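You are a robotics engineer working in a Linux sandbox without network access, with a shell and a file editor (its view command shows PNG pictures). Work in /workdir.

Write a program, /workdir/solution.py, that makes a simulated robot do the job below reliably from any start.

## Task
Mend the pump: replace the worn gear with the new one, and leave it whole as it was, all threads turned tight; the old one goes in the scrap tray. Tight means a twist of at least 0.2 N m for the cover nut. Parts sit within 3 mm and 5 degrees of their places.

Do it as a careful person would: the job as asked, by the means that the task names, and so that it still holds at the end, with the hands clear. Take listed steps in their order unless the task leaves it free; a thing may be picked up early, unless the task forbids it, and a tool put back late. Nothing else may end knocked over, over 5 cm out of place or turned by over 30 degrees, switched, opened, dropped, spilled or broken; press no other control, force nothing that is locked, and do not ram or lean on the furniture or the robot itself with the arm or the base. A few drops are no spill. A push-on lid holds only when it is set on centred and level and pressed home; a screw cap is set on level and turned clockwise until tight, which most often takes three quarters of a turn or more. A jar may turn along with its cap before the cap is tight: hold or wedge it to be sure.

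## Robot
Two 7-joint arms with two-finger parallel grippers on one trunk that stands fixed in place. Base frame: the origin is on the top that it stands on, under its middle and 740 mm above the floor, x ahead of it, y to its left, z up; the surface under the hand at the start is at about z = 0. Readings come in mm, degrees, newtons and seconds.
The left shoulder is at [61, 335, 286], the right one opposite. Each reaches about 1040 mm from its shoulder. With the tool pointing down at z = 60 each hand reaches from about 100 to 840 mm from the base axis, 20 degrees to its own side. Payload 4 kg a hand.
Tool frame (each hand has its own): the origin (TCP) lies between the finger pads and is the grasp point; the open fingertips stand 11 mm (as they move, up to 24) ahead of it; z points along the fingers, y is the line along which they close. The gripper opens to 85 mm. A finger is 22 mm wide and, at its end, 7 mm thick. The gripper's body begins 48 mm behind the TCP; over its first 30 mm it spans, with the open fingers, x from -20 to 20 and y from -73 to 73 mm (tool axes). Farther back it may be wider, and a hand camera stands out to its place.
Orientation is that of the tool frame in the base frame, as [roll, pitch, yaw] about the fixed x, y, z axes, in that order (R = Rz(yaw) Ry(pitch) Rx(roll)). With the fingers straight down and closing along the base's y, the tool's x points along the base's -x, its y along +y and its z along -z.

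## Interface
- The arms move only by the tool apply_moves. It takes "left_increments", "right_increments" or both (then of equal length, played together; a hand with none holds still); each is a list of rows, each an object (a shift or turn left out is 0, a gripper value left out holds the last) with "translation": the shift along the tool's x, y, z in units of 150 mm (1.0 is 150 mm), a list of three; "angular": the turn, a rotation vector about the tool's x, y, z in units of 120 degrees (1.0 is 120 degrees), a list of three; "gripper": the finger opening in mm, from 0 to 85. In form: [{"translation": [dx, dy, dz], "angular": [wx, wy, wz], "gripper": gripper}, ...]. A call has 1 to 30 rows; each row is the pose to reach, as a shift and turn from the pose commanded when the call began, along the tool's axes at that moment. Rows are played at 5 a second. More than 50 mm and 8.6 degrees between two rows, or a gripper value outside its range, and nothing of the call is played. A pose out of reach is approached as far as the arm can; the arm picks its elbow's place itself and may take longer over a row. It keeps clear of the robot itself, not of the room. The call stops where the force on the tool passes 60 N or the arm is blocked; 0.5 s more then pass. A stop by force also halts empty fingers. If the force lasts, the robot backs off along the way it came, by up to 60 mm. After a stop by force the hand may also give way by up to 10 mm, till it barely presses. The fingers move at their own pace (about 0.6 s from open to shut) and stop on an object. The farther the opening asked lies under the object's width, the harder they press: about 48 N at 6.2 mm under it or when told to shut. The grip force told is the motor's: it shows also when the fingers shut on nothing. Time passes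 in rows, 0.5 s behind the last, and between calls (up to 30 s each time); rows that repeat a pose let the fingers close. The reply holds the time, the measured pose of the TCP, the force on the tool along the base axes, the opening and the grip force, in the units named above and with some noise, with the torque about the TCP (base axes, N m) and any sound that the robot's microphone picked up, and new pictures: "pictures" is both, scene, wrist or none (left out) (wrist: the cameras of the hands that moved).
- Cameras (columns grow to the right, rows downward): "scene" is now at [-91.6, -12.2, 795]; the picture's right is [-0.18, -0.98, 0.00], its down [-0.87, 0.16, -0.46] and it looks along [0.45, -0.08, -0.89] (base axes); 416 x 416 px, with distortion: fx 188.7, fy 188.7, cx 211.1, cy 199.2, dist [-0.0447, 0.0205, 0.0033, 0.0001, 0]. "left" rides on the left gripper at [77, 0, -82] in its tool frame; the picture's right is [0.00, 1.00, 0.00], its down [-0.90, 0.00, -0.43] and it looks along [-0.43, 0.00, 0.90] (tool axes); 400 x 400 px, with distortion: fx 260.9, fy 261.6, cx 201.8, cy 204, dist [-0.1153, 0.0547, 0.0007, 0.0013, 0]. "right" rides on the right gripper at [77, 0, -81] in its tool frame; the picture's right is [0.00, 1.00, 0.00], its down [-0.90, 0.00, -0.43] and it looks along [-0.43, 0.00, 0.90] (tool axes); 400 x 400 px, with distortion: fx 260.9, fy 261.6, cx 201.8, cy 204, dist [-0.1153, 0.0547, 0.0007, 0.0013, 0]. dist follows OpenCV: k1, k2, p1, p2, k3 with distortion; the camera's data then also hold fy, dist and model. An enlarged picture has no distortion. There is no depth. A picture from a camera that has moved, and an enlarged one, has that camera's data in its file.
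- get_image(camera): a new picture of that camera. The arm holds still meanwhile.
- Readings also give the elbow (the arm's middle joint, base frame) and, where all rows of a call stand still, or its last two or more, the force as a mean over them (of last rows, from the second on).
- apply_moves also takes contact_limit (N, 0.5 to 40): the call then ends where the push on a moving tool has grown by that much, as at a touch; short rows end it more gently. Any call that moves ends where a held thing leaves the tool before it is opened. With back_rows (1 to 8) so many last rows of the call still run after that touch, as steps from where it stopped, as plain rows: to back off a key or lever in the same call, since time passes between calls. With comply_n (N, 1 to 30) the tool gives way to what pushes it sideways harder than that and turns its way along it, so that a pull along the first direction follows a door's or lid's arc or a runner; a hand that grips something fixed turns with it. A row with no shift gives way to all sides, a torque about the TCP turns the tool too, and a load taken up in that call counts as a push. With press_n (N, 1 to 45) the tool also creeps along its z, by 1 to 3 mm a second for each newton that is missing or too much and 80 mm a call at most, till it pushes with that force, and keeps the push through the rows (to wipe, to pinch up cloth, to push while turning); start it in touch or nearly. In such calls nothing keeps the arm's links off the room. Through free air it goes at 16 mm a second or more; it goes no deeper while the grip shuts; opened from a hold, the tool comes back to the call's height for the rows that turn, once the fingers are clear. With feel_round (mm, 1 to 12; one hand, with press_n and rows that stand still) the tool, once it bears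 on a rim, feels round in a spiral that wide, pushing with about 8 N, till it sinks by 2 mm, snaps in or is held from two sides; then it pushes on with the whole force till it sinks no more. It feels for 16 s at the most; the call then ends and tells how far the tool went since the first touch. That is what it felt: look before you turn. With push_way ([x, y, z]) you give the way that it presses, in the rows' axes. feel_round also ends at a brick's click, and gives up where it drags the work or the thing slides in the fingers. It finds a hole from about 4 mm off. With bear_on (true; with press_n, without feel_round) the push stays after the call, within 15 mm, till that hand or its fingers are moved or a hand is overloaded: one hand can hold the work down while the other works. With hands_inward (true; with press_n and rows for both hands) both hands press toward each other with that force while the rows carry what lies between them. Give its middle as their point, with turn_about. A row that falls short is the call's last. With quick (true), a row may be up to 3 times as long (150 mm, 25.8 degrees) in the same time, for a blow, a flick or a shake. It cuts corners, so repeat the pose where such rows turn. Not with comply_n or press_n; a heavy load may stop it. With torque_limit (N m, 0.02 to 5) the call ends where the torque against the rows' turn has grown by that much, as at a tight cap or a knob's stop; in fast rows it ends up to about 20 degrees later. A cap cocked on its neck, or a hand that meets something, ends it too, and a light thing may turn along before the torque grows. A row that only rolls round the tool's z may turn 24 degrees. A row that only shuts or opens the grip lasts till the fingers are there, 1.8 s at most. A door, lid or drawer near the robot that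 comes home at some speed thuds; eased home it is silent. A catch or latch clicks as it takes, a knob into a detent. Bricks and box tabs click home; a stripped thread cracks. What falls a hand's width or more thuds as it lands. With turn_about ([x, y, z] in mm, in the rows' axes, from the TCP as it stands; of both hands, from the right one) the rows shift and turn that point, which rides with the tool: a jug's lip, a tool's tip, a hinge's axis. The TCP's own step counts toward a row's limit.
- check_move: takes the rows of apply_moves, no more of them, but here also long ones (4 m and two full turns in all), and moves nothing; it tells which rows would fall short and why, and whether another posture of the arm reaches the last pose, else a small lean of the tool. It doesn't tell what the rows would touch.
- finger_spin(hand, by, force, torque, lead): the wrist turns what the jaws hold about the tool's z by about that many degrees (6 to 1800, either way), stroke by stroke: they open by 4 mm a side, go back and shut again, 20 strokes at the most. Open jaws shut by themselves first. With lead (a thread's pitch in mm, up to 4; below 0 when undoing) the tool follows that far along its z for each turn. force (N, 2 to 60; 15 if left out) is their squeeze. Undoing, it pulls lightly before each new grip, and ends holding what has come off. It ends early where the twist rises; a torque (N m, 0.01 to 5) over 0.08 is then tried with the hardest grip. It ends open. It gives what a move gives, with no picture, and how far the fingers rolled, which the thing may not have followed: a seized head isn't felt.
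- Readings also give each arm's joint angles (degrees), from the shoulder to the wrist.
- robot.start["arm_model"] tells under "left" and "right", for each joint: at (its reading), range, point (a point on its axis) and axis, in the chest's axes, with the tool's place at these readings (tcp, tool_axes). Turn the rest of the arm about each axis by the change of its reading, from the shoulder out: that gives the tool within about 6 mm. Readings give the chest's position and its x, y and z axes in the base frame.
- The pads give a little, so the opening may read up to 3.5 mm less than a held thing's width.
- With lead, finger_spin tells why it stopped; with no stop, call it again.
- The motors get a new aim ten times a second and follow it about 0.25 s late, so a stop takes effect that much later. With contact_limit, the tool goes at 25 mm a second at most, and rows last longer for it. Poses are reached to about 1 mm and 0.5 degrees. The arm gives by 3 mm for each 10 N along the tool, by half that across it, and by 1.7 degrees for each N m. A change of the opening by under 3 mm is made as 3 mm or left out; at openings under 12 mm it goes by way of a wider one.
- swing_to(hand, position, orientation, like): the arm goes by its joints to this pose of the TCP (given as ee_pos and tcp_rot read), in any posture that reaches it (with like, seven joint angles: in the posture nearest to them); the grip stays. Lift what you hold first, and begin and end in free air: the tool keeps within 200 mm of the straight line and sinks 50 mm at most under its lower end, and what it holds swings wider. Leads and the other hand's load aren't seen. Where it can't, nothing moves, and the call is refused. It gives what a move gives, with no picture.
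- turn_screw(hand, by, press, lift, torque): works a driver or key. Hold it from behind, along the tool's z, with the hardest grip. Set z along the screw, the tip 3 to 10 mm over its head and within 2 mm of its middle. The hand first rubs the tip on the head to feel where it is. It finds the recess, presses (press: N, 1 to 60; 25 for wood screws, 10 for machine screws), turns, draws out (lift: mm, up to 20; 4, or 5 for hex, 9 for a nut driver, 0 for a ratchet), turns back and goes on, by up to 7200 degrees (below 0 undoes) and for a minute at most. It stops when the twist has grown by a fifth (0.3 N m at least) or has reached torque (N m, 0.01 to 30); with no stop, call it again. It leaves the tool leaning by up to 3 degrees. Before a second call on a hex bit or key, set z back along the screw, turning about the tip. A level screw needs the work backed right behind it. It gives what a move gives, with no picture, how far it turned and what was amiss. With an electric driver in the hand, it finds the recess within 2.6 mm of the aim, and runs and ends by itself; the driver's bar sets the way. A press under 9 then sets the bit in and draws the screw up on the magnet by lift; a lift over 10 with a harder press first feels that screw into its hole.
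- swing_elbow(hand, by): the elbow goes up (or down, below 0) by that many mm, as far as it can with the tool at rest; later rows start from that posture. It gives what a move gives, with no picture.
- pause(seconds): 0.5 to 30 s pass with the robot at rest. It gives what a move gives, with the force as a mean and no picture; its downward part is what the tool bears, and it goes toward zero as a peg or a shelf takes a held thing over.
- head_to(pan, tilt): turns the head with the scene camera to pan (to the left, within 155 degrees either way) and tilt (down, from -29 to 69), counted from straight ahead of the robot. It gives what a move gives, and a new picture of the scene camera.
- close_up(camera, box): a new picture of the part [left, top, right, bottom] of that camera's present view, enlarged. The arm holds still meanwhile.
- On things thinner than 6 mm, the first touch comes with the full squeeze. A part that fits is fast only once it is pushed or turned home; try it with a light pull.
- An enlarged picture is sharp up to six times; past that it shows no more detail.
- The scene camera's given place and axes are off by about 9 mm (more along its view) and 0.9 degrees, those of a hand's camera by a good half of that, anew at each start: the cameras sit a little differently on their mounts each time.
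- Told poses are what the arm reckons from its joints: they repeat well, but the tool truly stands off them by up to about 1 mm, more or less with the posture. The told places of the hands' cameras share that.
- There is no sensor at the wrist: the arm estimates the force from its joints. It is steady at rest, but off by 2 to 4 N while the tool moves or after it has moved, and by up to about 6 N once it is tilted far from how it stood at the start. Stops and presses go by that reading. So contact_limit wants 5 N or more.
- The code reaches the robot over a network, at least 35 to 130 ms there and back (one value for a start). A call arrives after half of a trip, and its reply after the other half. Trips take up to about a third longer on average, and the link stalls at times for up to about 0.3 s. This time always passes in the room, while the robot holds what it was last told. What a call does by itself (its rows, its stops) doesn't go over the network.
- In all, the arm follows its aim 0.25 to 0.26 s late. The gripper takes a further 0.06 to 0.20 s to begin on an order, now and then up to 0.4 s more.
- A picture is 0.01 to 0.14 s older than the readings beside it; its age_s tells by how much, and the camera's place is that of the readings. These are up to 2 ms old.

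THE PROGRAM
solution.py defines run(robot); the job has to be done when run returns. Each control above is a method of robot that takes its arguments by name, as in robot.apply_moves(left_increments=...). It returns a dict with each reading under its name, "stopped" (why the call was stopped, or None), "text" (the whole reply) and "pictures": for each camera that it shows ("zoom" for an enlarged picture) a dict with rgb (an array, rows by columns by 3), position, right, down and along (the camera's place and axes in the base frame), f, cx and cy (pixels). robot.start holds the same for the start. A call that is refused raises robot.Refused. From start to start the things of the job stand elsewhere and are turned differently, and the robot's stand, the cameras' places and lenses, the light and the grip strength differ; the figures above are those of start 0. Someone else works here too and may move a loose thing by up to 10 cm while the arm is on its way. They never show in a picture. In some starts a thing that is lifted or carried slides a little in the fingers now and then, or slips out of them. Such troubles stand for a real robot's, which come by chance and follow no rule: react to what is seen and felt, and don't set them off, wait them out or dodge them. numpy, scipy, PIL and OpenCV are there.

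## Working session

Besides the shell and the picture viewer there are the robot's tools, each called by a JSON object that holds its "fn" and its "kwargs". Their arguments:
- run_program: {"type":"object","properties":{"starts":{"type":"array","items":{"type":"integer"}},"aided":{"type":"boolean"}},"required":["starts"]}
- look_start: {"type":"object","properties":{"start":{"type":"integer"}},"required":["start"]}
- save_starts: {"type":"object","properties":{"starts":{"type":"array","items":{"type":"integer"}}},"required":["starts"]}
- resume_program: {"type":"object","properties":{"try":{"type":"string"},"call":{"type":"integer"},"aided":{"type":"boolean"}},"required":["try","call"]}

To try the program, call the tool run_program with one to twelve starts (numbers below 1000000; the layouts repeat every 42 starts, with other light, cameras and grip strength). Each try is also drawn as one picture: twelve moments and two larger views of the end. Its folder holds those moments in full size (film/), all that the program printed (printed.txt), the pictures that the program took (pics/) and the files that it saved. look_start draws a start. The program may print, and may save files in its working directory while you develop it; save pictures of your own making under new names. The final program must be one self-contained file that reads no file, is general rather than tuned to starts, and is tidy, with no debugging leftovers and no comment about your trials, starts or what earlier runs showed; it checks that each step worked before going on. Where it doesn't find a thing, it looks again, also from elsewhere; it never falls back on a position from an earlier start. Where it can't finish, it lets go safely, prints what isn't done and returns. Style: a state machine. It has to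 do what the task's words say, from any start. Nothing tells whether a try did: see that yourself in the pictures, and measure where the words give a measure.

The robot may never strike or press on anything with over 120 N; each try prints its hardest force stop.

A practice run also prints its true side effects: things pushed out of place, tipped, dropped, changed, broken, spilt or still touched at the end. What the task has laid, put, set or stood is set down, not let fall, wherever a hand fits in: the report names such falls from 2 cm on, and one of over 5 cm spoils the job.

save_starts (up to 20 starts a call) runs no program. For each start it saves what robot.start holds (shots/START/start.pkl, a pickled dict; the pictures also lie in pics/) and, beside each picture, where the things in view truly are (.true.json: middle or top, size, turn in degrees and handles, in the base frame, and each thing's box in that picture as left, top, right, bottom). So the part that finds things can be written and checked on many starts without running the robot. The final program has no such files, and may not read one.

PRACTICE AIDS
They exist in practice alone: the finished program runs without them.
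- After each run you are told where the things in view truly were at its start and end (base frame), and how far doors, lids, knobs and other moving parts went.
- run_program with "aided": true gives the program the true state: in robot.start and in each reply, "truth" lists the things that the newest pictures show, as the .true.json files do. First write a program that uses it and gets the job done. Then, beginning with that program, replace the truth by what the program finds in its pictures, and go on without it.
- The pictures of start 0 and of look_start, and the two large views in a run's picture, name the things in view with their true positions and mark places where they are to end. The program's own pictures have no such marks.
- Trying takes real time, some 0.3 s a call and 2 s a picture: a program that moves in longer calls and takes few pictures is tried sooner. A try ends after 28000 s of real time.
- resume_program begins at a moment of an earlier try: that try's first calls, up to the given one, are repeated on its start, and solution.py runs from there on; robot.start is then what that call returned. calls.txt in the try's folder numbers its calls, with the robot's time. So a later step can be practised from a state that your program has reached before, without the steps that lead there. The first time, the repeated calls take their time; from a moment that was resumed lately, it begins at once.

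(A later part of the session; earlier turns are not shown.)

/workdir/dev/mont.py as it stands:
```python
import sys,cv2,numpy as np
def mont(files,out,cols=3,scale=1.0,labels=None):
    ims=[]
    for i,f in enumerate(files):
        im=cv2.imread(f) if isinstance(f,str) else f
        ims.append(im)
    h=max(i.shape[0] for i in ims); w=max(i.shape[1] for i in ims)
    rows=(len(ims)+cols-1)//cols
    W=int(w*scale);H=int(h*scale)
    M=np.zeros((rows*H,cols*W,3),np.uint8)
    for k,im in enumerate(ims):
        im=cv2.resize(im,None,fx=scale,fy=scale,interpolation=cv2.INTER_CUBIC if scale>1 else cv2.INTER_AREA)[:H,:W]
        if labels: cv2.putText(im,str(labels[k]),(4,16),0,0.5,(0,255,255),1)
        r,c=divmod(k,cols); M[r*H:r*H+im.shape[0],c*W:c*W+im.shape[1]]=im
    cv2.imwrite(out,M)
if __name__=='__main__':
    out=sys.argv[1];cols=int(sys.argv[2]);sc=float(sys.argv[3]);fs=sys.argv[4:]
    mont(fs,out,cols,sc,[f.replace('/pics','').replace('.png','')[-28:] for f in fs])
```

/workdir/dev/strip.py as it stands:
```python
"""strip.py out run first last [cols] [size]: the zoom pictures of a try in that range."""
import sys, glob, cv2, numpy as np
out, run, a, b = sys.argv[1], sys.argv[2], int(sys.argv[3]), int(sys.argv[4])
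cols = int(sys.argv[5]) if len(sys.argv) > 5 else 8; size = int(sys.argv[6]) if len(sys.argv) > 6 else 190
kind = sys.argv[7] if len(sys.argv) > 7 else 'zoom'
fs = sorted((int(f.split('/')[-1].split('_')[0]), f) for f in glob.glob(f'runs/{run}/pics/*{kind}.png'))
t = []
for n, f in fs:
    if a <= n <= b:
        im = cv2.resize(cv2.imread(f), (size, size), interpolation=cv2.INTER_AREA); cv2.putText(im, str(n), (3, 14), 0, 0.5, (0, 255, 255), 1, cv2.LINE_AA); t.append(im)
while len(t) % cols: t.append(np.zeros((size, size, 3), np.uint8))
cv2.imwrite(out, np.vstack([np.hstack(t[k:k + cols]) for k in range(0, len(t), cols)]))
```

View /tmp/a.png

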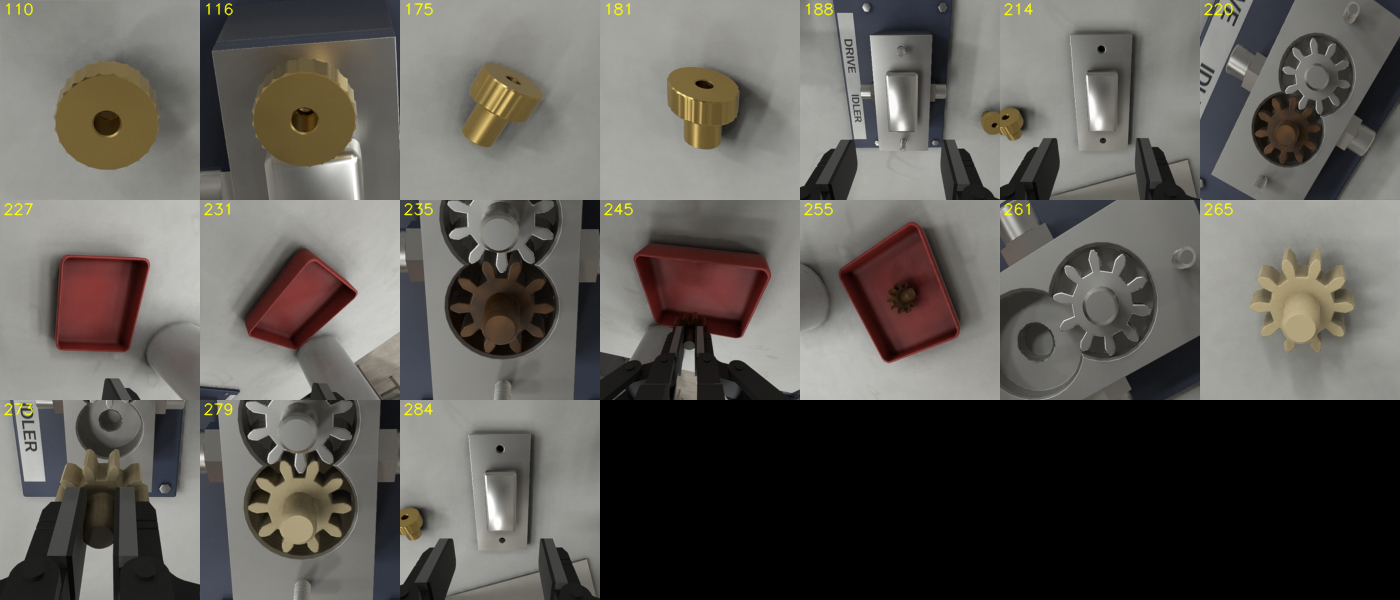

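View /tmp/q.png

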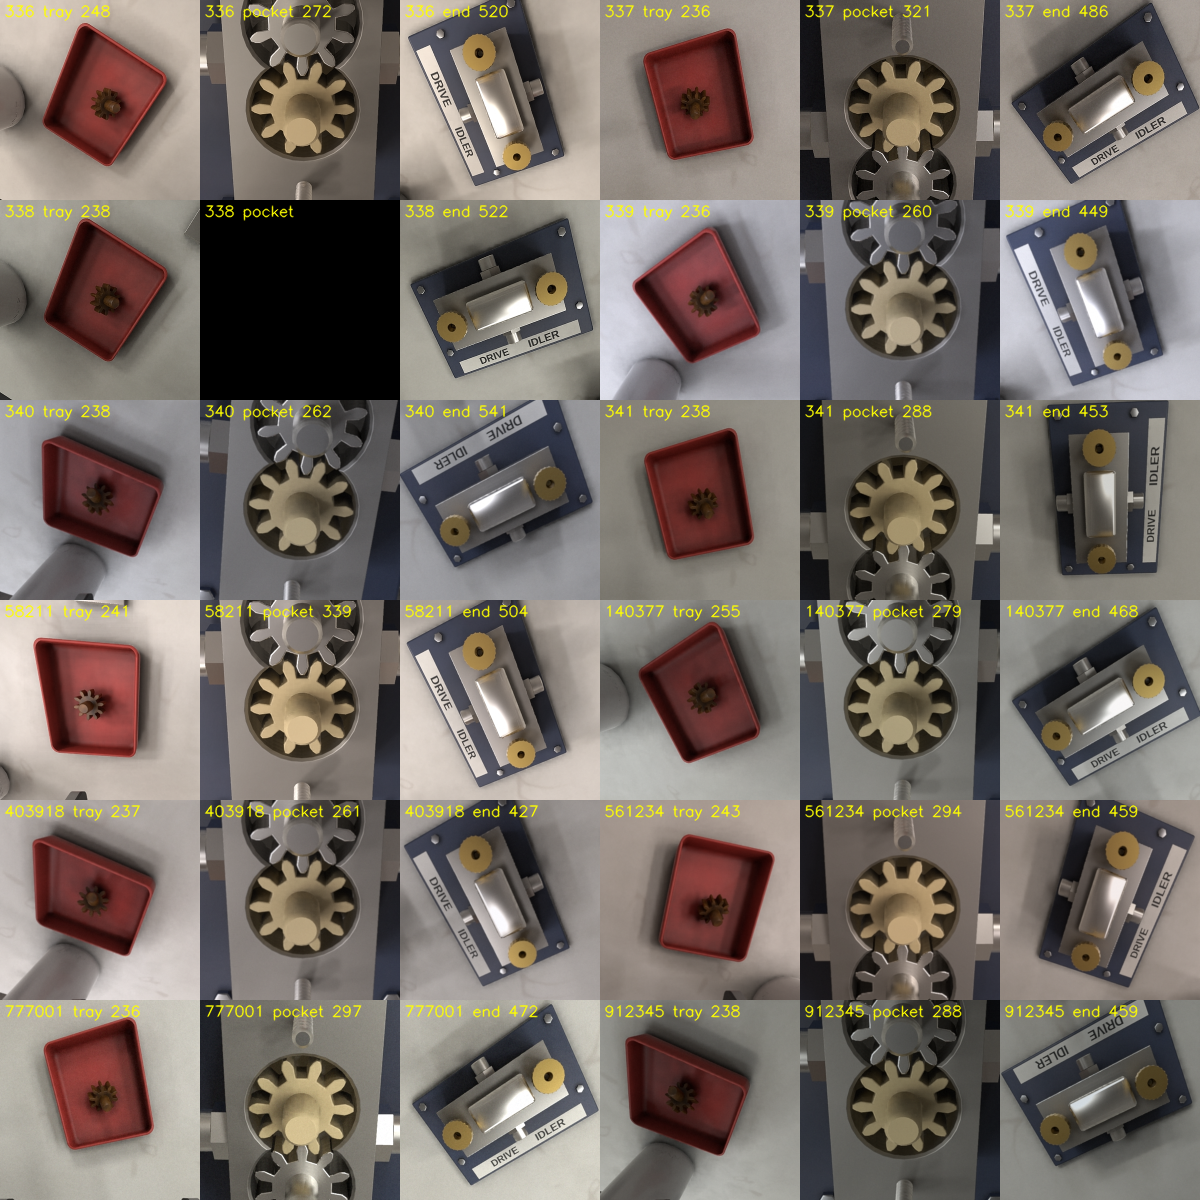

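```bash
cd /workdir && python dev/strip.py /tmp/a.png 035_start338 240 345 7 200
```

```text
(no output)
```

View /tmp/a.png

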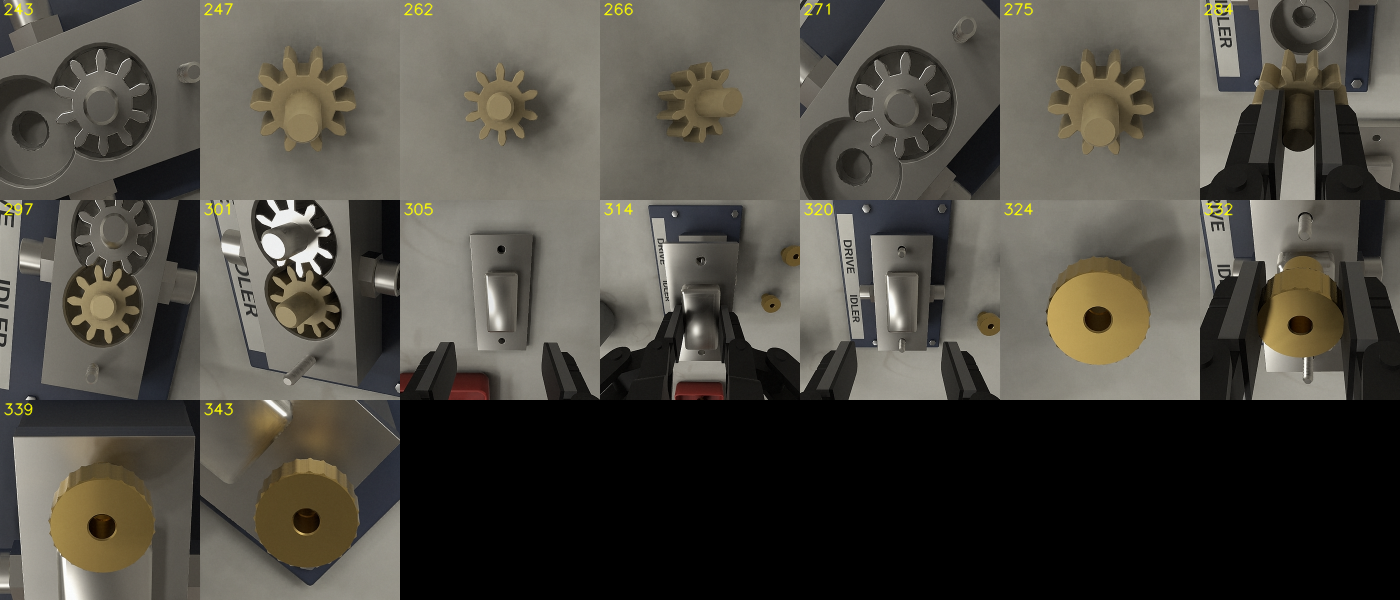

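{"fn": "run_program", "kwargs": {"starts": [42029,84029,630029,126041,252001,336039,462022,546010,672023,714026,798003,966035]}}

```text
start 42029: the program ran to its end; ended at 116 s after 89 calls; force stops 0; side effects: none; picture: runs/036_start42029/film.png
truly, at the start (base frame, mm): new gear middle [34.0, 209.0, 22.0], turned 43.0 degrees; pump cover middle [213.0, -210.0, 62.0], turned -90.0 degrees; cover nut middle [213.0, -164.0, 73.0], turned -90.0 degrees; cover nut middle [213.0, -256.0, 73.0], turned -90.0 degrees; leaflet middle [581.0, -236.0, 133.0], turned -78.0 degrees; scrap tray middle [203.0, -550.0, 15.0], turned -90.0 degrees
truly, at the end (base frame, mm): new gear middle [34.0, 209.0, 22.0], turned 43.0 degrees; pump cover middle [213.0, -210.0, 62.0], turned -90.0 degrees; cover nut middle [213.0, -164.0, 73.0], turned -90.0 degrees; cover nut middle [213.0, -256.0, 73.0], turned -90.0 degrees; scrap tray top [203.0, -550.0, 4.0], turned -90.0 degrees; leaflet middle [581.0, -236.0, 133.0], turned -78.0 degrees; gear holder middle [178.0, 120.0, 9.0], turned -90.0 degrees
Setback while undoing the cover nuts: the nut is out of reach.
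Setback while undoing the cover nuts: the nut is out of reach.
Setback while undoing the cover nuts: the nut is out of reach.
Setback while undoing the cover nuts: the nut is out of reach.
Setback while undoing the cover nuts: the nut is out of reach.
Setback while undoing the cover nuts: the nut is out of reach.
Setback while undoing the cover nuts: the nut is out of reach.
Setback while undoing the cover nuts: the nut is out of reach.
Setback while undoing the cover nuts: the nut is out of reach.
Setback while undoing the cover nuts: the nut is out of reach.
Setback while undoing the cover nuts: the nut is out of reach.
Setback while undoing the cover nuts: the nut is out of reach.
Setback while undoing the cover nuts: the nut is out of reach.
Setback while undoing the cover nuts: the nut is out of reach.
Setback while undoing the cover nuts: the nut is out of reach.
Setback while undoing the cover nuts: the nut is out of reach.
Setback while undoing the cover nuts: the nut is out of reach.
Setback while undoing the cover nuts: the nut is out of reach.
Setback while undoing the cover nuts: the nut is out of reach.
Setback while undoing the cover nuts: the nut is out of reach.
Not done: undoing the cover nuts; laying the cover nuts aside; taking the cover off; finding the worn gear; putting the worn gear into the scrap tray; putting the new gear in; putting the cover on; putting the cover nuts on; tightening the cover nuts; looking the pump over.

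start 84029: the program ran to its end; ended at 774 s after 430 calls; force stops 0; side effects: none; picture: runs/036_start84029/film.png
truly, at the start (base frame, mm): new gear middle [34.0, 209.0, 22.0], turned 43.0 degrees; pump cover middle [213.0, -210.0, 62.0], turned -90.0 degrees; cover nut middle [213.0, -164.0, 73.0], turned -90.0 degrees; cover nut middle [213.0, -256.0, 73.0], turned -90.0 degrees; leaflet middle [581.0, -236.0, 133.0], turned -78.0 degrees; scrap tray middle [203.0, -550.0, 15.0], turned -90.0 degrees
truly, at the end (base frame, mm): pump cover middle [214.0, -211.0, 62.0], turned -90.0 degrees; cover nut middle [213.0, -164.0, 73.0], turned 51.0 degrees; cover nut middle [213.0, -256.0, 73.0], turned 21.0 degrees; worn gear middle [202.0, -549.0, 23.0], turned -100.0 degrees; scrap tray top [203.0, -551.0, 4.0], turned -90.0 degrees; leaflet middle [581.0, -236.0, 133.0], turned -78.0 degrees; gear holder middle [178.0, 120.0, 9.0], turned -90.0 degrees
The pump is mended.

start 630029: the program ran to its end; ended at 125 s after 95 calls; force stops 0; side effects: none; picture: runs/036_start630029/film.png
truly, at the start (base frame, mm): new gear middle [34.0, 209.0, 22.0], turned 43.0 degrees; pump cover middle [213.0, -210.0, 62.0], turned -90.0 degrees; cover nut middle [213.0, -164.0, 73.0], turned -90.0 degrees; cover nut middle [213.0, -256.0, 73.0], turned -90.0 degrees; scrap tray top [203.0, -550.0, 4.0], turned -90.0 degrees; leaflet middle [581.0, -236.0, 133.0], turned -78.0 degrees; scrap tray middle [203.0, -550.0, 15.0], turned -90.0 degrees
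truly, at the end (base frame, mm): new gear middle [34.0, 209.0, 22.0], turned 43.0 degrees; pump cover middle [213.0, -210.0, 62.0], turned -90.0 degrees; cover nut middle [213.0, -164.0, 73.0], turned -90.0 degrees; cover nut middle [213.0, -256.0, 73.0], turned -90.0 degrees; scrap tray top [203.0, -550.0, 4.0], turned -90.0 degrees; leaflet middle [581.0, -236.0, 133.0], turned -78.0 degrees; gear holder middle [178.0, 120.0, 9.0], turned -90.0 degrees
Setback while undoing the cover nuts: the nut is out of reach.
Setback while undoing the cover nuts: the nut is out of reach.
Setback while undoing the cover nuts: the nut is out of reach.
Setback while undoing the cover nuts: the nut is out of reach.
Setback while undoing the cover nuts: the nut is out of reach.
Setback while undoing the cover nuts: the nut is out of reach.
Setback while undoing the cover nuts: the nut is out of reach.
Setback while undoing the cover nuts: the nut is out of reach.
Setback while undoing the cover nuts: the nut is out of reach.
Setback while undoing the cover nuts: the nut is out of reach.
Setback while undoing the cover nuts: the nut is out of reach.
Setback while undoing the cover nuts: the nut is out of reach.
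Setback while undoing the cover nuts: the nut is out of reach.
Setback while undoing the cover nuts: the nut is out of reach.
Setback while undoing the cover nuts: the nut is out of reach.
Setback while undoing the cover nuts: the nut is out of reach.
Setback while undoing the cover nuts: the nut is out of reach.
Setback while undoing the cover nuts: the nut is out of reach.
Setback while undoing the cover nuts: the nut is out of reach.
Setback while undoing the cover nuts: the nut is out of reach.
Not done: undoing the cover nuts; laying the cover nuts aside; taking the cover off; finding the worn gear; putting the worn gear into the scrap tray; putting the new gear in; putting the cover on; putting the cover nuts on; tightening the cover nuts; looking the pump over.

start 126041: the program ran to its end; ended at 753 s after 447 calls; force stops 0; side effects: none; picture: runs/036_start126041/film.png
truly, at the start (base frame, mm): new gear middle [203.0, 281.0, 16.0], turned 155.0 degrees; pump cover middle [263.0, 140.0, 62.0], turned -90.0 degrees; cover nut middle [263.0, 186.0, 73.0], turned -90.0 degrees; cover nut middle [263.0, 94.0, 73.0], turned -90.0 degrees; scrap tray top [253.0, -200.0, 4.0], turned -90.0 degrees; leaflet middle [575.0, 86.0, 133.0], turned -107.0 degrees; gear holder middle [228.0, 470.0, 9.0], turned -90.0 degrees; scrap tray middle [253.0, -200.0, 15.0], turned -90.0 degrees
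truly, at the end (base frame, mm): pump cover middle [263.0, 141.0, 62.0], turned -90.0 degrees; cover nut middle [263.0, 186.0, 73.0], turned 78.0 degrees; cover nut middle [263.0, 94.0, 73.0], turned 73.0 degrees; worn gear middle [251.0, -200.0, 26.0], turned -97.0 degrees; scrap tray top [253.0, -200.0, 4.0], turned -90.0 degrees; leaflet middle [575.0, 86.0, 133.0], turned -107.0 degrees; scrap tray middle [253.0, -200.0, 15.0], turned -90.0 degrees; long roller middle [23.0, -120.0, 23.0], turned -98.0 degrees
The pump is mended.

start 252001: the program ran to its end; ended at 670 s after 416 calls; force stops 0; side effects: none; picture: runs/036_start252001/film.png
truly, at the start (base frame, mm): new gear middle [207.0, -137.0, 16.0], turned 61.0 degrees; pump cover middle [510.0, -87.0, 62.0], turned 0.0 degrees; cover nut middle [464.0, -87.0, 73.0], turned 0.0 degrees; cover nut middle [556.0, -87.0, 73.0], turned 0.0 degrees; scrap tray top [850.0, -97.0, 4.0], turned 0.0 degrees; leaflet middle [532.0, 301.0, 133.0], turned -3.0 degrees; gear holder middle [247.0, -208.0, 9.0], turned -34.0 degrees
truly, at the end (base frame, mm): pump cover middle [511.0, -88.0, 62.0], turned 0.0 degrees; cover nut middle [464.0, -87.0, 73.0], turned 139.0 degrees; cover nut middle [556.0, -87.0, 73.0], turned 106.0 degrees; scrap tray top [851.0, -97.0, 4.0], turned 0.0 degrees; leaflet middle [532.0, 301.0, 133.0], turned -3.0 degrees; gear holder middle [247.0, -208.0, 9.0], turned -34.0 degrees
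The pump is mended.

start 336039: the program ran to its end; ended at 777 s after 464 calls; force stops 0; side effects: none; picture: runs/036_start336039/film.png
truly, at the start (base frame, mm): new gear middle [77.0, -212.0, 22.0], turned -35.0 degrees; pump cover middle [510.0, -87.0, 62.0], turned 0.0 degrees; cover nut middle [464.0, -87.0, 73.0], turned 0.0 degrees; cover nut middle [556.0, -87.0, 73.0], turned 0.0 degrees; scrap tray top [850.0, -97.0, 4.0], turned 0.0 degrees; leaflet middle [415.0, 249.0, 133.0], turned -11.0 degrees; gear holder middle [180.0, -122.0, 9.0], turned 0.0 degrees
truly, at the end (base frame, mm): pump cover middle [510.0, -86.0, 62.0], turned 0.0 degrees; cover nut middle [464.0, -87.0, 73.0], turned 171.0 degrees; cover nut middle [556.0, -87.0, 73.0], turned 80.0 degrees; worn gear middle [843.0, -100.0, 23.0], turned -7.0 degrees; scrap tray top [851.0, -97.0, 4.0], turned 0.0 degrees; leaflet middle [415.0, 249.0, 133.0], turned -11.0 degrees; gear holder middle [180.0, -122.0, 9.0], turned 0.0 degrees; long roller middle [770.0, -327.0, 23.0], turned -8.0 degrees
Setback while putting the cover on: the cover left the fingers.
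Setback while putting the cover on: the cover left the fingers.
The pump is mended.

start 462022: the program ran to its end; ended at 751 s after 429 calls; force stops 0; side effects: none; picture: runs/036_start462022/film.png
truly, at the start (base frame, mm): new gear middle [61.0, 223.0, 22.0], turned -68.0 degrees; pump cover middle [213.0, -110.0, 62.0], turned -90.0 degrees; cover nut middle [213.0, -64.0, 73.0], turned -90.0 degrees; cover nut middle [213.0, -156.0, 73.0], turned -90.0 degrees; leaflet middle [495.0, -213.0, 133.0], turned -91.0 degrees; scrap tray middle [203.0, -450.0, 15.0], turned -90.0 degrees
truly, at the end (base frame, mm): pump cover middle [213.0, -111.0, 62.0], turned -90.0 degrees; cover nut middle [213.0, -64.0, 73.0], turned 76.0 degrees; cover nut middle [213.0, -156.0, 73.0], turned -10.0 degrees; worn gear middle [208.0, -448.0, 23.0], turned -79.0 degrees; scrap tray top [203.0, -452.0, 4.0], turned -90.0 degrees; leaflet middle [495.0, -213.0, 133.0], turned -91.0 degrees; gear holder middle [178.0, 220.0, 9.0], turned -90.0 degrees
The pump is mended.

start 546010: the program ran to its end; ended at 112 s after 81 calls; force stops 0; side effects: none; picture: runs/036_start546010/film.png
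truly, at the start (base frame, mm): new gear middle [82.0, 230.0, 22.0], turned -52.0 degrees; pump cover middle [213.0, -110.0, 62.0], turned -90.0 degrees; cover nut middle [213.0, -64.0, 73.0], turned -90.0 degrees; cover nut middle [213.0, -156.0, 73.0], turned -90.0 degrees; leaflet middle [587.0, 7.0, 133.0], turned -88.0 degrees; scrap tray middle [203.0, -450.0, 15.0], turned -90.0 degrees
truly, at the end (base frame, mm): new gear middle [82.0, 230.0, 22.0], turned -52.0 degrees; pump cover middle [213.0, -110.0, 62.0], turned -90.0 degrees; cover nut middle [213.0, -64.0, 73.0], turned -90.0 degrees; cover nut middle [213.0, -156.0, 73.0], turned -90.0 degrees; scrap tray top [203.0, -450.0, 4.0], turned -90.0 degrees; gear holder middle [178.0, 220.0, 9.0], turned -90.0 degrees
Setback while undoing the cover nuts: the nut is out of reach.
Setback while undoing the cover nuts: the nut is out of reach.
Setback while undoing the cover nuts: the nut is out of reach.
Setback while undoing the cover nuts: the nut is out of reach.
Setback while undoing the cover nuts: the nut is out of reach.
Setback while undoing the cover nuts: the nut is out of reach.
Setback while undoing the cover nuts: the nut is out of reach.
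Setback while undoing the cover nuts: the nut is out of reach.
Setback while undoing the cover nuts: the nut is out of reach.
Setback while undoing the cover nuts: the nut is out of reach.
Setback while undoing the cover nuts: the nut is out of reach.
Setback while undoing the cover nuts: the nut is out of reach.
Setback while undoing the cover nuts: the nut is out of reach.
Setback while undoing the cover nuts: the nut is out of reach.
Setback while undoing the cover nuts: the nut is out of reach.
Setback while undoing the cover nuts: the nut is out of reach.
Setback while undoing the cover nuts: the nut is out of reach.
Setback while undoing the cover nuts: the nut is out of reach.
Setback while undoing the cover nuts: the nut is out of reach.
Setback while undoing the cover nuts: the nut is out of reach.
Not done: undoing the cover nuts; laying the cover nuts aside; taking the cover off; finding the worn gear; putting the worn gear into the scrap tray; putting the new gear in; putting the cover on; putting the cover nuts on; tightening the cover nuts; looking the pump over.

start 672023: the program ran to its end; ended at 713 s after 411 calls; force stops 0; side effects: none; picture: runs/036_start672023/film.png
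truly, at the start (base frame, mm): new gear middle [213.0, -205.0, 22.0], turned -73.0 degrees; pump cover middle [510.0, -87.0, 62.0], turned 0.0 degrees; cover nut middle [464.0, -87.0, 73.0], turned 0.0 degrees; cover nut middle [556.0, -87.0, 73.0], turned 0.0 degrees; scrap tray top [850.0, -97.0, 4.0], turned 0.0 degrees; leaflet middle [405.0, 248.0, 133.0], turned -16.0 degrees; long roller middle [770.0, -327.0, 23.0], turned -8.0 degrees
truly, at the end (base frame, mm): pump cover middle [509.0, -87.0, 62.0], turned 0.0 degrees; cover nut middle [464.0, -87.0, 73.0], turned 159.0 degrees; cover nut middle [556.0, -87.0, 73.0], turned 149.0 degrees; worn gear middle [844.0, -100.0, 23.0], turned -4.0 degrees; scrap tray top [851.0, -97.0, 4.0], turned 0.0 degrees; leaflet middle [405.0, 248.0, 133.0], turned -16.0 degrees; long roller middle [770.0, -327.0, 23.0], turned -8.0 degrees; gear holder middle [180.0, -122.0, 9.0], turned 0.0 degrees
The pump is mended.

start 714026: the program ran to its end; ended at 792 s after 503 calls; force stops 0; side effects: none; picture: runs/036_start714026/film.png
truly, at the start (base frame, mm): pump cover middle [213.0, -10.0, 62.0], turned -90.0 degrees; cover nut middle [213.0, 36.0, 73.0], turned -90.0 degrees; cover nut middle [213.0, -56.0, 73.0], turned -90.0 degrees; scrap tray top [203.0, -350.0, 4.0], turned -90.0 degrees; leaflet middle [477.0, 18.0, 133.0], turned -82.0 degrees; gear holder middle [178.0, 320.0, 9.0], turned -90.0 degrees; scrap tray middle [203.0, -350.0, 15.0], turned -90.0 degrees
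truly, at the end (base frame, mm): pump cover middle [213.0, -10.0, 62.0], turned -90.0 degrees; cover nut middle [213.0, 36.0, 73.0], turned 62.0 degrees; cover nut middle [213.0, -56.0, 73.0], turned 53.0 degrees; worn gear middle [212.0, -345.0, 23.0], turned -136.0 degrees; scrap tray top [203.0, -350.0, 4.0], turned -90.0 degrees; leaflet middle [478.0, 18.0, 133.0], turned -82.0 degrees; scrap tray middle [203.0, -350.0, 15.0], turned -90.0 degrees
Setback while taking the cover off: the cover left the fingers.
Setback while putting the cover nuts on: the cover nut left the fingers.
The pump is mended.

start 798003: the program ran to its end; ended at 875 s after 565 calls; force stops 0; side effects: none; picture: runs/036_start798003/film.png
truly, at the start (base frame, mm): new gear middle [311.0, 238.0, 22.0], turned -165.0 degrees; pump cover middle [213.0, 90.0, 62.0], turned -90.0 degrees; cover nut middle [213.0, 136.0, 73.0], turned -90.0 degrees; cover nut middle [213.0, 44.0, 73.0], turned -90.0 degrees; scrap tray top [203.0, -250.0, 4.0], turned -90.0 degrees; leaflet middle [574.0, 115.0, 133.0], turned -86.0 degrees; scrap tray middle [203.0, -250.0, 15.0], turned -90.0 degrees
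truly, at the end (base frame, mm): new gear middle [213.0, 75.0, 47.0], turned 108.0 degrees; pump cover middle [213.0, 91.0, 62.0], turned -90.0 degrees; cover nut middle [213.0, 136.0, 73.0], turned 52.0 degrees; cover nut middle [213.0, 44.0, 73.0], turned 53.0 degrees; worn gear middle [202.0, -241.0, 23.0], turned -103.0 degrees; scrap tray top [203.0, -250.0, 4.0], turned -90.0 degrees; leaflet middle [574.0, 115.0, 133.0], turned -86.0 degrees; scrap tray middle [203.0, -250.0, 15.0], turned -90.0 degrees
Setback while putting the cover nuts on: the cover nut left the fingers.
Setback while putting the cover nuts on: the cover nut left the fingers.
Setback while putting the cover nuts on: the cover nut left the fingers.
The pump is mended.

start 966035: the program ran to its end; ended at 714 s after 447 calls; force stops 0; side effects: none; picture: runs/036_start966035/film.png
truly, at the start (base frame, mm): new gear middle [176.0, 265.0, 22.0], turned 98.0 degrees; pump cover middle [213.0, 90.0, 62.0], turned -90.0 degrees; cover nut middle [213.0, 136.0, 73.0], turned -90.0 degrees; cover nut middle [213.0, 44.0, 73.0], turned -90.0 degrees; scrap tray top [203.0, -250.0, 4.0], turned -90.0 degrees; leaflet middle [545.0, -32.0, 133.0], turned -79.0 degrees; scrap tray middle [203.0, -250.0, 15.0], turned -90.0 degrees
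truly, at the end (base frame, mm): pump cover middle [213.0, 91.0, 62.0], turned -90.0 degrees; cover nut middle [213.0, 136.0, 73.0], turned 125.0 degrees; cover nut middle [213.0, 44.0, 73.0], turned 82.0 degrees; worn gear middle [213.0, -246.0, 23.0], turned -92.0 degrees; scrap tray top [203.0, -250.0, 4.0], turned -90.0 degrees; leaflet middle [545.0, -32.0, 133.0], turned -79.0 degrees; scrap tray middle [203.0, -250.0, 15.0], turned -90.0 degrees; long roller middle [-27.0, -170.0, 23.0], turned -98.0 degrees
Setback while laying the cover nuts aside: the cover nut left the fingers.
Setback while looking the pump over: the cover is not seen on its seat.
The pump is mended.
```

```bash
cd /workdir; cp -r src /tmp/src_036; for s in 42029 630029 546010; do echo == $s; awk '{printf "%s:%s ", $1, substr($4,1,7)}' runs/036_start$s/calls.txt | cut -c1-1100; echo; done; cat dev/hook.py
```

```text
== 42029
1:apply_m 2:apply_m 3:apply_m 4:apply_m 5:head_to 6:get_ima 7:close_u 8:head_to 9:get_ima 10:close_u 11:close_u 12:close_u 13:close_u 14:close_u 15:apply_m 16:check_m 17:apply_m 18:get_ima 19:close_u 20:apply_m 21:check_m 22:check_m 23:check_m 24:check_m 25:check_m 26:apply_m 27:get_ima 28:close_u 29:check_m 30:apply_m 31:get_ima 32:close_u 33:head_to 34:get_ima 35:apply_m 36:apply_m 37:close_u 38:check_m 39:apply_m 40:get_ima 41:close_u 42:check_m 43:apply_m 44:get_ima 45:close_u 46:pause 47:apply_m 48:pause 49:pause 50:pause 51:pause 52:pause 53:pause 54:pause 55:pause 56:pause 57:pause 58:pause 59:pause 60:pause 61:pause 62:pause 63:pause 64:pause 65:pause 66:pause 67:pause 68:pause 69:pause 70:pause 71:pause 72:pause 73:pause 74:pause 75:pause 76:pause 77:pause 78:pause 79:pause 80:pause 81:pause 82:pause 83:pause 84:pause 85:pause 86:pause 87:pause 88:pause 89:apply_m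 

== 630029
1:apply_m 2:apply_m 3:apply_m 4:head_to 5:get_ima 6:close_u 7:head_to 8:get_ima 9:close_u 10:close_u 11:close_u 12:close_u 13:close_u 14:apply_m 15:check_m 16:apply_m 17:get_ima 18:close_u 19:apply_m 20:check_m 21:apply_m 22:get_ima 23:close_u 24:check_m 25:apply_m 26:get_ima 27:close_u 28:head_to 29:get_ima 30:apply_m 31:apply_m 32:close_u 33:check_m 34:apply_m 35:get_ima 36:close_u 37:check_m 38:apply_m 39:get_ima 40:close_u 41:pause 42:apply_m 43:pause 44:pause 45:apply_m 46:pause 47:pause 48:apply_m 49:pause 50:pause 51:apply_m 52:pause 53:pause 54:apply_m 55:pause 56:pause 57:apply_m 58:pause 59:pause 60:apply_m 61:pause 62:pause 63:apply_m 64:pause 65:pause 66:apply_m 67:pause 68:pause 69:apply_m 70:pause 71:pause 72:apply_m 73:pause 74:pause 75:pause 76:pause 77:pause 78:pause 79:pause 80:pause 81:pause 82:pause 83:pause 84:pause 85:pause 86:pause 87:pause 88:pause 89:pause 90:pause 91:pause 92:pause 93:pause 94:apply_m 95:apply_m 

== 546010
1:apply_m 2:apply_m 3:apply_m 4:head_to 5:get_ima 6:close_u 7:head_to 8:get_ima 9:close_u 10:close_u 11:check_m 12:apply_m 13:get_ima 14:close_u 15:apply_m 16:check_m 17:apply_m 18:get_ima 19:close_u 20:check_m 21:apply_m 22:get_ima 23:close_u 24:head_to 25:get_ima 26:apply_m 27:apply_m 28:close_u 29:check_m 30:apply_m 31:get_ima 32:close_u 33:check_m 34:apply_m 35:get_ima 36:close_u 37:pause 38:apply_m 39:pause 40:pause 41:pause 42:pause 43:pause 44:pause 45:pause 46:pause 47:pause 48:pause 49:pause 50:pause 51:pause 52:pause 53:pause 54:pause 55:pause 56:pause 57:pause 58:pause 59:pause 60:pause 61:pause 62:pause 63:pause 64:pause 65:pause 66:pause 67:pause 68:pause 69:pause 70:pause 71:pause 72:pause 73:pause 74:pause 75:pause 76:pause 77:pause 78:pause 79:pause 80:apply_m 81:apply_m 



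# ======================= DEV ONLY =======================
import pickle as _pk, time as _tm, traceback as _tb
np.set_printoptions(precision=1, suppress=True, linewidth=200)
_LOG = []; _S = {}
def _clock(): return _S['link'].readings.get('clock', 0) if 'link' in _S else 0
_OUT = open('log.txt', 'w'); _print = print
def print(*a):
    _print('[%4.0f]' % _clock(), *a, file=_OUT, flush=True)
    if str(a[0]).startswith('Setback'):
        _S['setbacks'] = _S.get('setbacks', 0) + 1
        if _S['setbacks'] > MOST_SETBACKS: raise KeyboardInterrupt
    if str(a[0]).startswith(('The pump', 'Not done')): _print(str(a[0])[:60])
_say = print; MOST_SETBACKS = 4
def _fmt(p): return 'None' if p is None else '%s y%.1f t%.1f' % (spot(p), yaw_of(p), tilt_of(p))
_NAMES = {'cover': 'pump cover'}
def _truth(part):
    T = [t for t in _S.get('truth', []) if t['name'] == _NAMES.get(part.kind.name, part.kind.name) and 'centre' in t]
    if not T or part.pose is None: return ''
    c = place(part.pose, [0, 0, {'cover': 11, 'cover nut': 13.5, 'scrap tray': 15}.get(part.kind.name, 21.5)])
    t = min(T, key=lambda t: norm(c - t['centre']))
    return 'err %s dyaw %.1f ttilt %s' % (c - t['centre'], wrap(yaw_of(part.pose) - t['yaw'], part.kind.symmetry), t.get('tilt'))
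def _wrap(cls, name, after):
    f = getattr(cls, name)
    def g(*a, **k):
        r = f(*a, **k); after(r, *a, **k); return r
    setattr(cls, name, g)
def _call(r, link, name, **k):
    _S['link'] = link; _S['n'] = _S.get('n', 0) + 1
    if 'truth' in r: _S['truth'] = r['truth']
    if name == 'check_move':
        for key in r:
            if 'fall short' in key: _S['short'] = _S.get('short', 0) + 1; _S['short'] % 5 == 1 and _say('   check_move:', str(r[key])[:150])
    elif r.get('stopped') and 'force on the tool changed' not in r['stopped'] or 'heard' in r['text'] or 'feel_round' in k or name == 'finger_spin':
        _say('   ', name, [x for x in k if 'incr' not in x], [l[:170] for l in r['text'].split('\n') if not l.startswith(('chest', 'head', 'left_', 'right_', 'left joints', 'right joints', 'truth', 'clock'))])
_wrap(Link, 'call', _call)
def _view(v, cam, pic):
    v.idx = len(_LOG); a = cam.arm
    b = _S['job'].bench
    _LOG.append(dict(cam=cam.name, pic={**pic, 'rgb': cv2.imencode('.png', pic['rgb'])[1]}, told=v.told, corr=cam.correction, tc=v.table_colour, tool=a and a.pose, gap=a and a.gap, truth=_S.get('truth'), clock=_clock(),
                     pump=b.pump, leaflet=b.leaflet, parts=[(p.pose, p.sure) for p in b.parts], held=a and a.held and b.parts.index(a.held)))
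_wrap(Camera, 'view_of', _view)
def _bf(r, b, part, views, seeds, *a):
    ids = [v.idx for v in views]; _S['merit'] = max(r[1], _S['merit']) if ids == _S.get('views') else r[1]; _S['views'] = ids; _S.setdefault('fits', []).append((b.parts.index(part), _S['views'], seeds, a, r))
_wrap(Bench, 'best_fit', _bf)
_wrap(Bench, 'check', lambda r, b, arm, p: _say('  check', p.kind.name, _S['views'], '%.2f' % _S['merit'], _fmt(p.pose), _truth(p)))
_wrap(Bench, 'check_hold', lambda r, b, arm: _say('  hold', arm.held.kind.name, _S['views'], '%.2f' % _S['merit'], spot(arm.hold), 'tilt %.1f' % lean_of(arm.hold), _truth(arm.held)))
_wrap(Bench, 'measure', lambda r, b, p, pt: _say('  measure', p.kind.name, pt, r, _S.get('views'), '%.2f' % _S.get('merit', 0), _fmt(p.pose), _truth(p)))
_wrap(Bench, 'calibrate', lambda r, b, arm: _say('  calibrate', arm.side, spot(b.cameras[arm].correction), turn_of(b.cameras[arm].correction).round(2).tolist(), 'pump', _fmt(b.pump)))
_wrap(Bench, 'free_spot', lambda r, b, p, arms: _say('  spot', p.kind.name, spot(r)[:2], 'view', len(_LOG) - 1))
_wrap(Bench, 'take', lambda r, b, p, m: _say('  take', p.kind.name, r and (r.side, 'lean %.0f gap %.1f' % (lean_of(r.aim), r.gap)), len(m)))
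_wrap(Bench, 'lower', lambda r, b, m: _say('  lowered', 'lean %.0f' % lean_of(m.touch), 'short', _S['short_by']))
_wrap(Bench, 'push_home', lambda r, b, arm, tool: _say('  push_home', r, spot(arm.pose) - spot(tool), _truth(arm.held)))
_wrap(Arm, 'unwind', lambda r, a: _say('  UNWIND', a.side, a.reading('joint angles'), spot(a.pose)))
def _wound(r, a, *x, **k):
    w = a.is_wound_up()
    if w != _S.get(('w', a.side), False): _S['w', a.side] = w; _say('  wound', a.side, w, a.reading('joint angles'))
_wrap(Arm, 'travel', _wound)
_wrap(Arm, 'feel_to', lambda r, *a: _S.__setitem__('short_by', round(r, 1)))
_wrap(Job, 'nut_is_free', lambda r, j: _say('  free?', r, _truth(j.nut)))
_wrap(Job, 'survey', lambda r, j: _say('  survey pump', _fmt(j.bench.pump), 'leaflet', _fmt(j.bench.leaflet), 'tray', _fmt(j.bench.tray.pose), j.bench.worker.side))
def _announce(name):
    f = getattr(Job, name)
    def g(j):
        if _S.get('state') != (name, j.stud): _S['state'] = (name, j.stud); _say(name.upper(), j.stud, 'call', _S.get('n'))
        if name == STOP_AT: raise KeyboardInterrupt
        return f(j)
    setattr(Job, name, g)
STOP_AT = None
for _st in list(State)[:-1]: _announce(_st.name.lower())
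def run(robot):
    j = _S['job'] = Job(robot)
    try: j.run()
    except KeyboardInterrupt: pass
    except Exception: print(_tb.format_exc()); _print('CRASH')
    _pk.dump(dict(v2=1, views=_LOG, fits=_S.get('fits')), open('log.pkl', 'wb'))
    _say('cpu %.0f s, %d pictures' % (_tm.process_time(), len(_LOG)))
    _print(_S.get('state'), 'setbacks', _S.get('setbacks', 0))
```

View /workdir/runs/036_start546010/film.png

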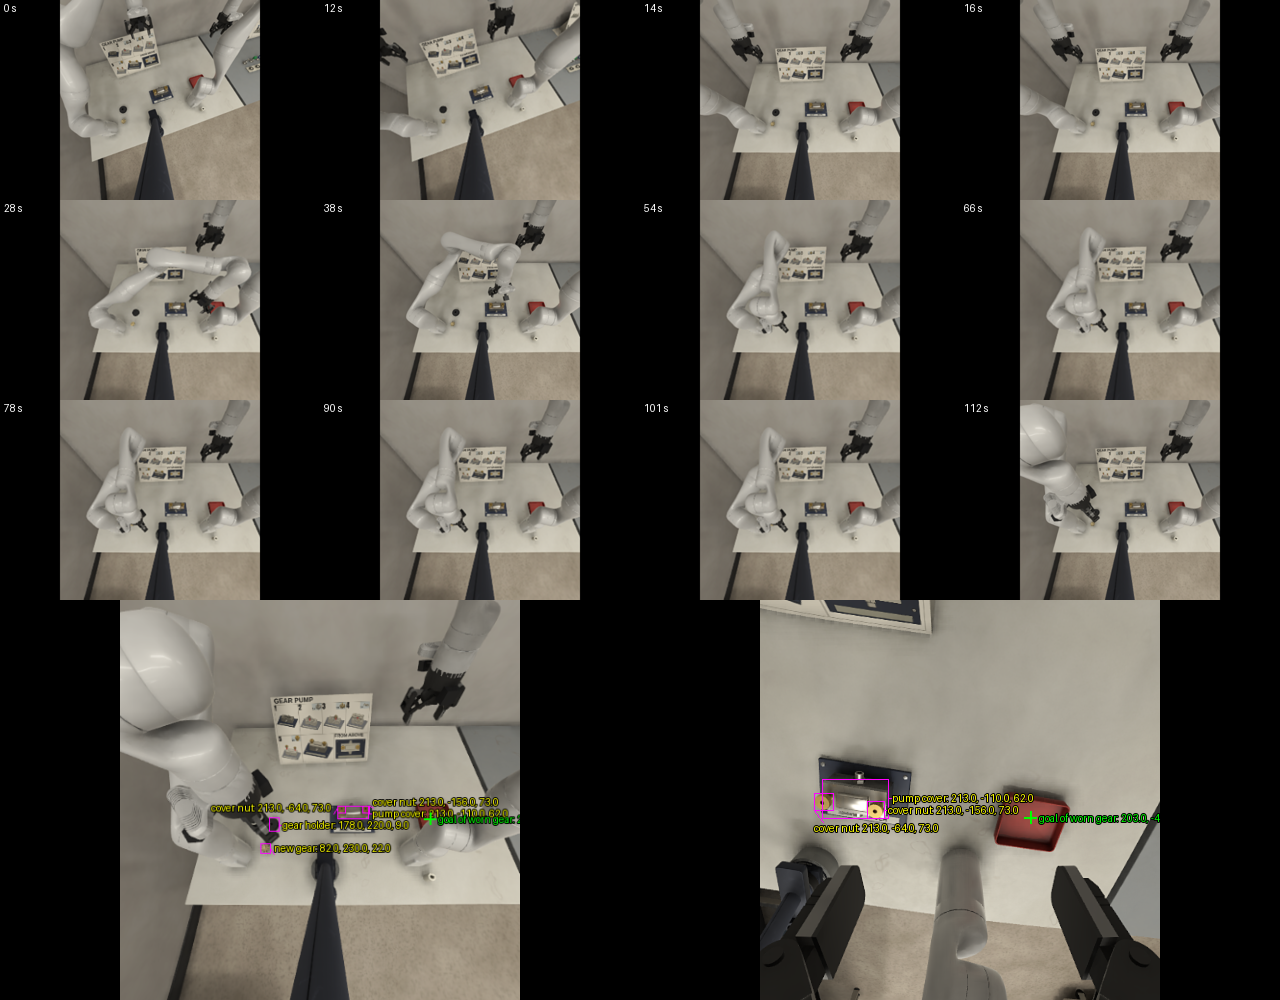

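{"fn": "save_starts", "kwargs": {"starts": [546010,42029,630029]}}

```text
shots/546010: start.pkl, pics/000_scene.true.json, pics/000_right.true.json, pics/000_left.true.json
shots/42029: start.pkl, pics/000_scene.true.json, pics/000_right.true.json, pics/000_left.true.json
shots/630029: start.pkl, pics/000_scene.true.json, pics/000_right.true.json, pics/000_left.true.json
```

```bash
cd /workdir && cat dev/lib.py | head -20; for s in 42029 630029 546010; do ls runs/036_start$s/pics | grep png | tail -4 | tr '\n' ' '; echo; done
```

```text
import glob,pickle,sys,json
sys.path.insert(0,'/workdir/dev')
from mont import mont
for f in sorted(glob.glob('/workdir/src/*.py')):
    exec(compile(open(f).read(),f,'exec'))
np.set_printoptions(precision=2,suppress=True,linewidth=170)
def draw(view,shape,pose,scale=2,img=None,col=(0,255,0),others=(),gain=1.0):
    if img is None: img=cv2.resize(np.clip(view.rgb[...,::-1]*gain,0,255).astype(np.uint8),None,fx=scale,fy=scale,interpolation=cv2.INTER_CUBIC)
    p,t=shape.seen_edges(pose,view.eye,[*view.hand,*others])
    for u in (view.project(place(pose,p))+0.5)*scale-0.5:
        if abs(u).max()<5000: cv2.circle(img,tuple(int(v) for v in np.round(u*16)),14,col,-1,cv2.LINE_AA,4)
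    return img
def rectify(view,pose,x0,x1,y0,y1,z,res):
    xs=np.arange(x0,x1,res); ys=np.arange(y1,y0,-res); X,Y=np.meshgrid(xs,ys)
    P=place(pose,np.dstack([X,Y,np.full_like(X,z,dtype=float)]))
    return sample(np.ascontiguousarray(view.rgb[...,::-1]),view.project(P))
def tool_of(l):
    T=np.eye(4); T[:3,3]=l[2][0]; T[:3,:3]=l[2][1]; return T
def fit_dims(items,start,spread,reaches):
    """items: list of (view, f) with f(numbers)->(shape,pose)"""
046_left.png 047_zoom.png 051_left.png 052_zoom.png 
040_left.png 041_zoom.png 046_left.png 047_zoom.png 
036_left.png 037_zoom.png 041_left.png 042_zoom.png 
```

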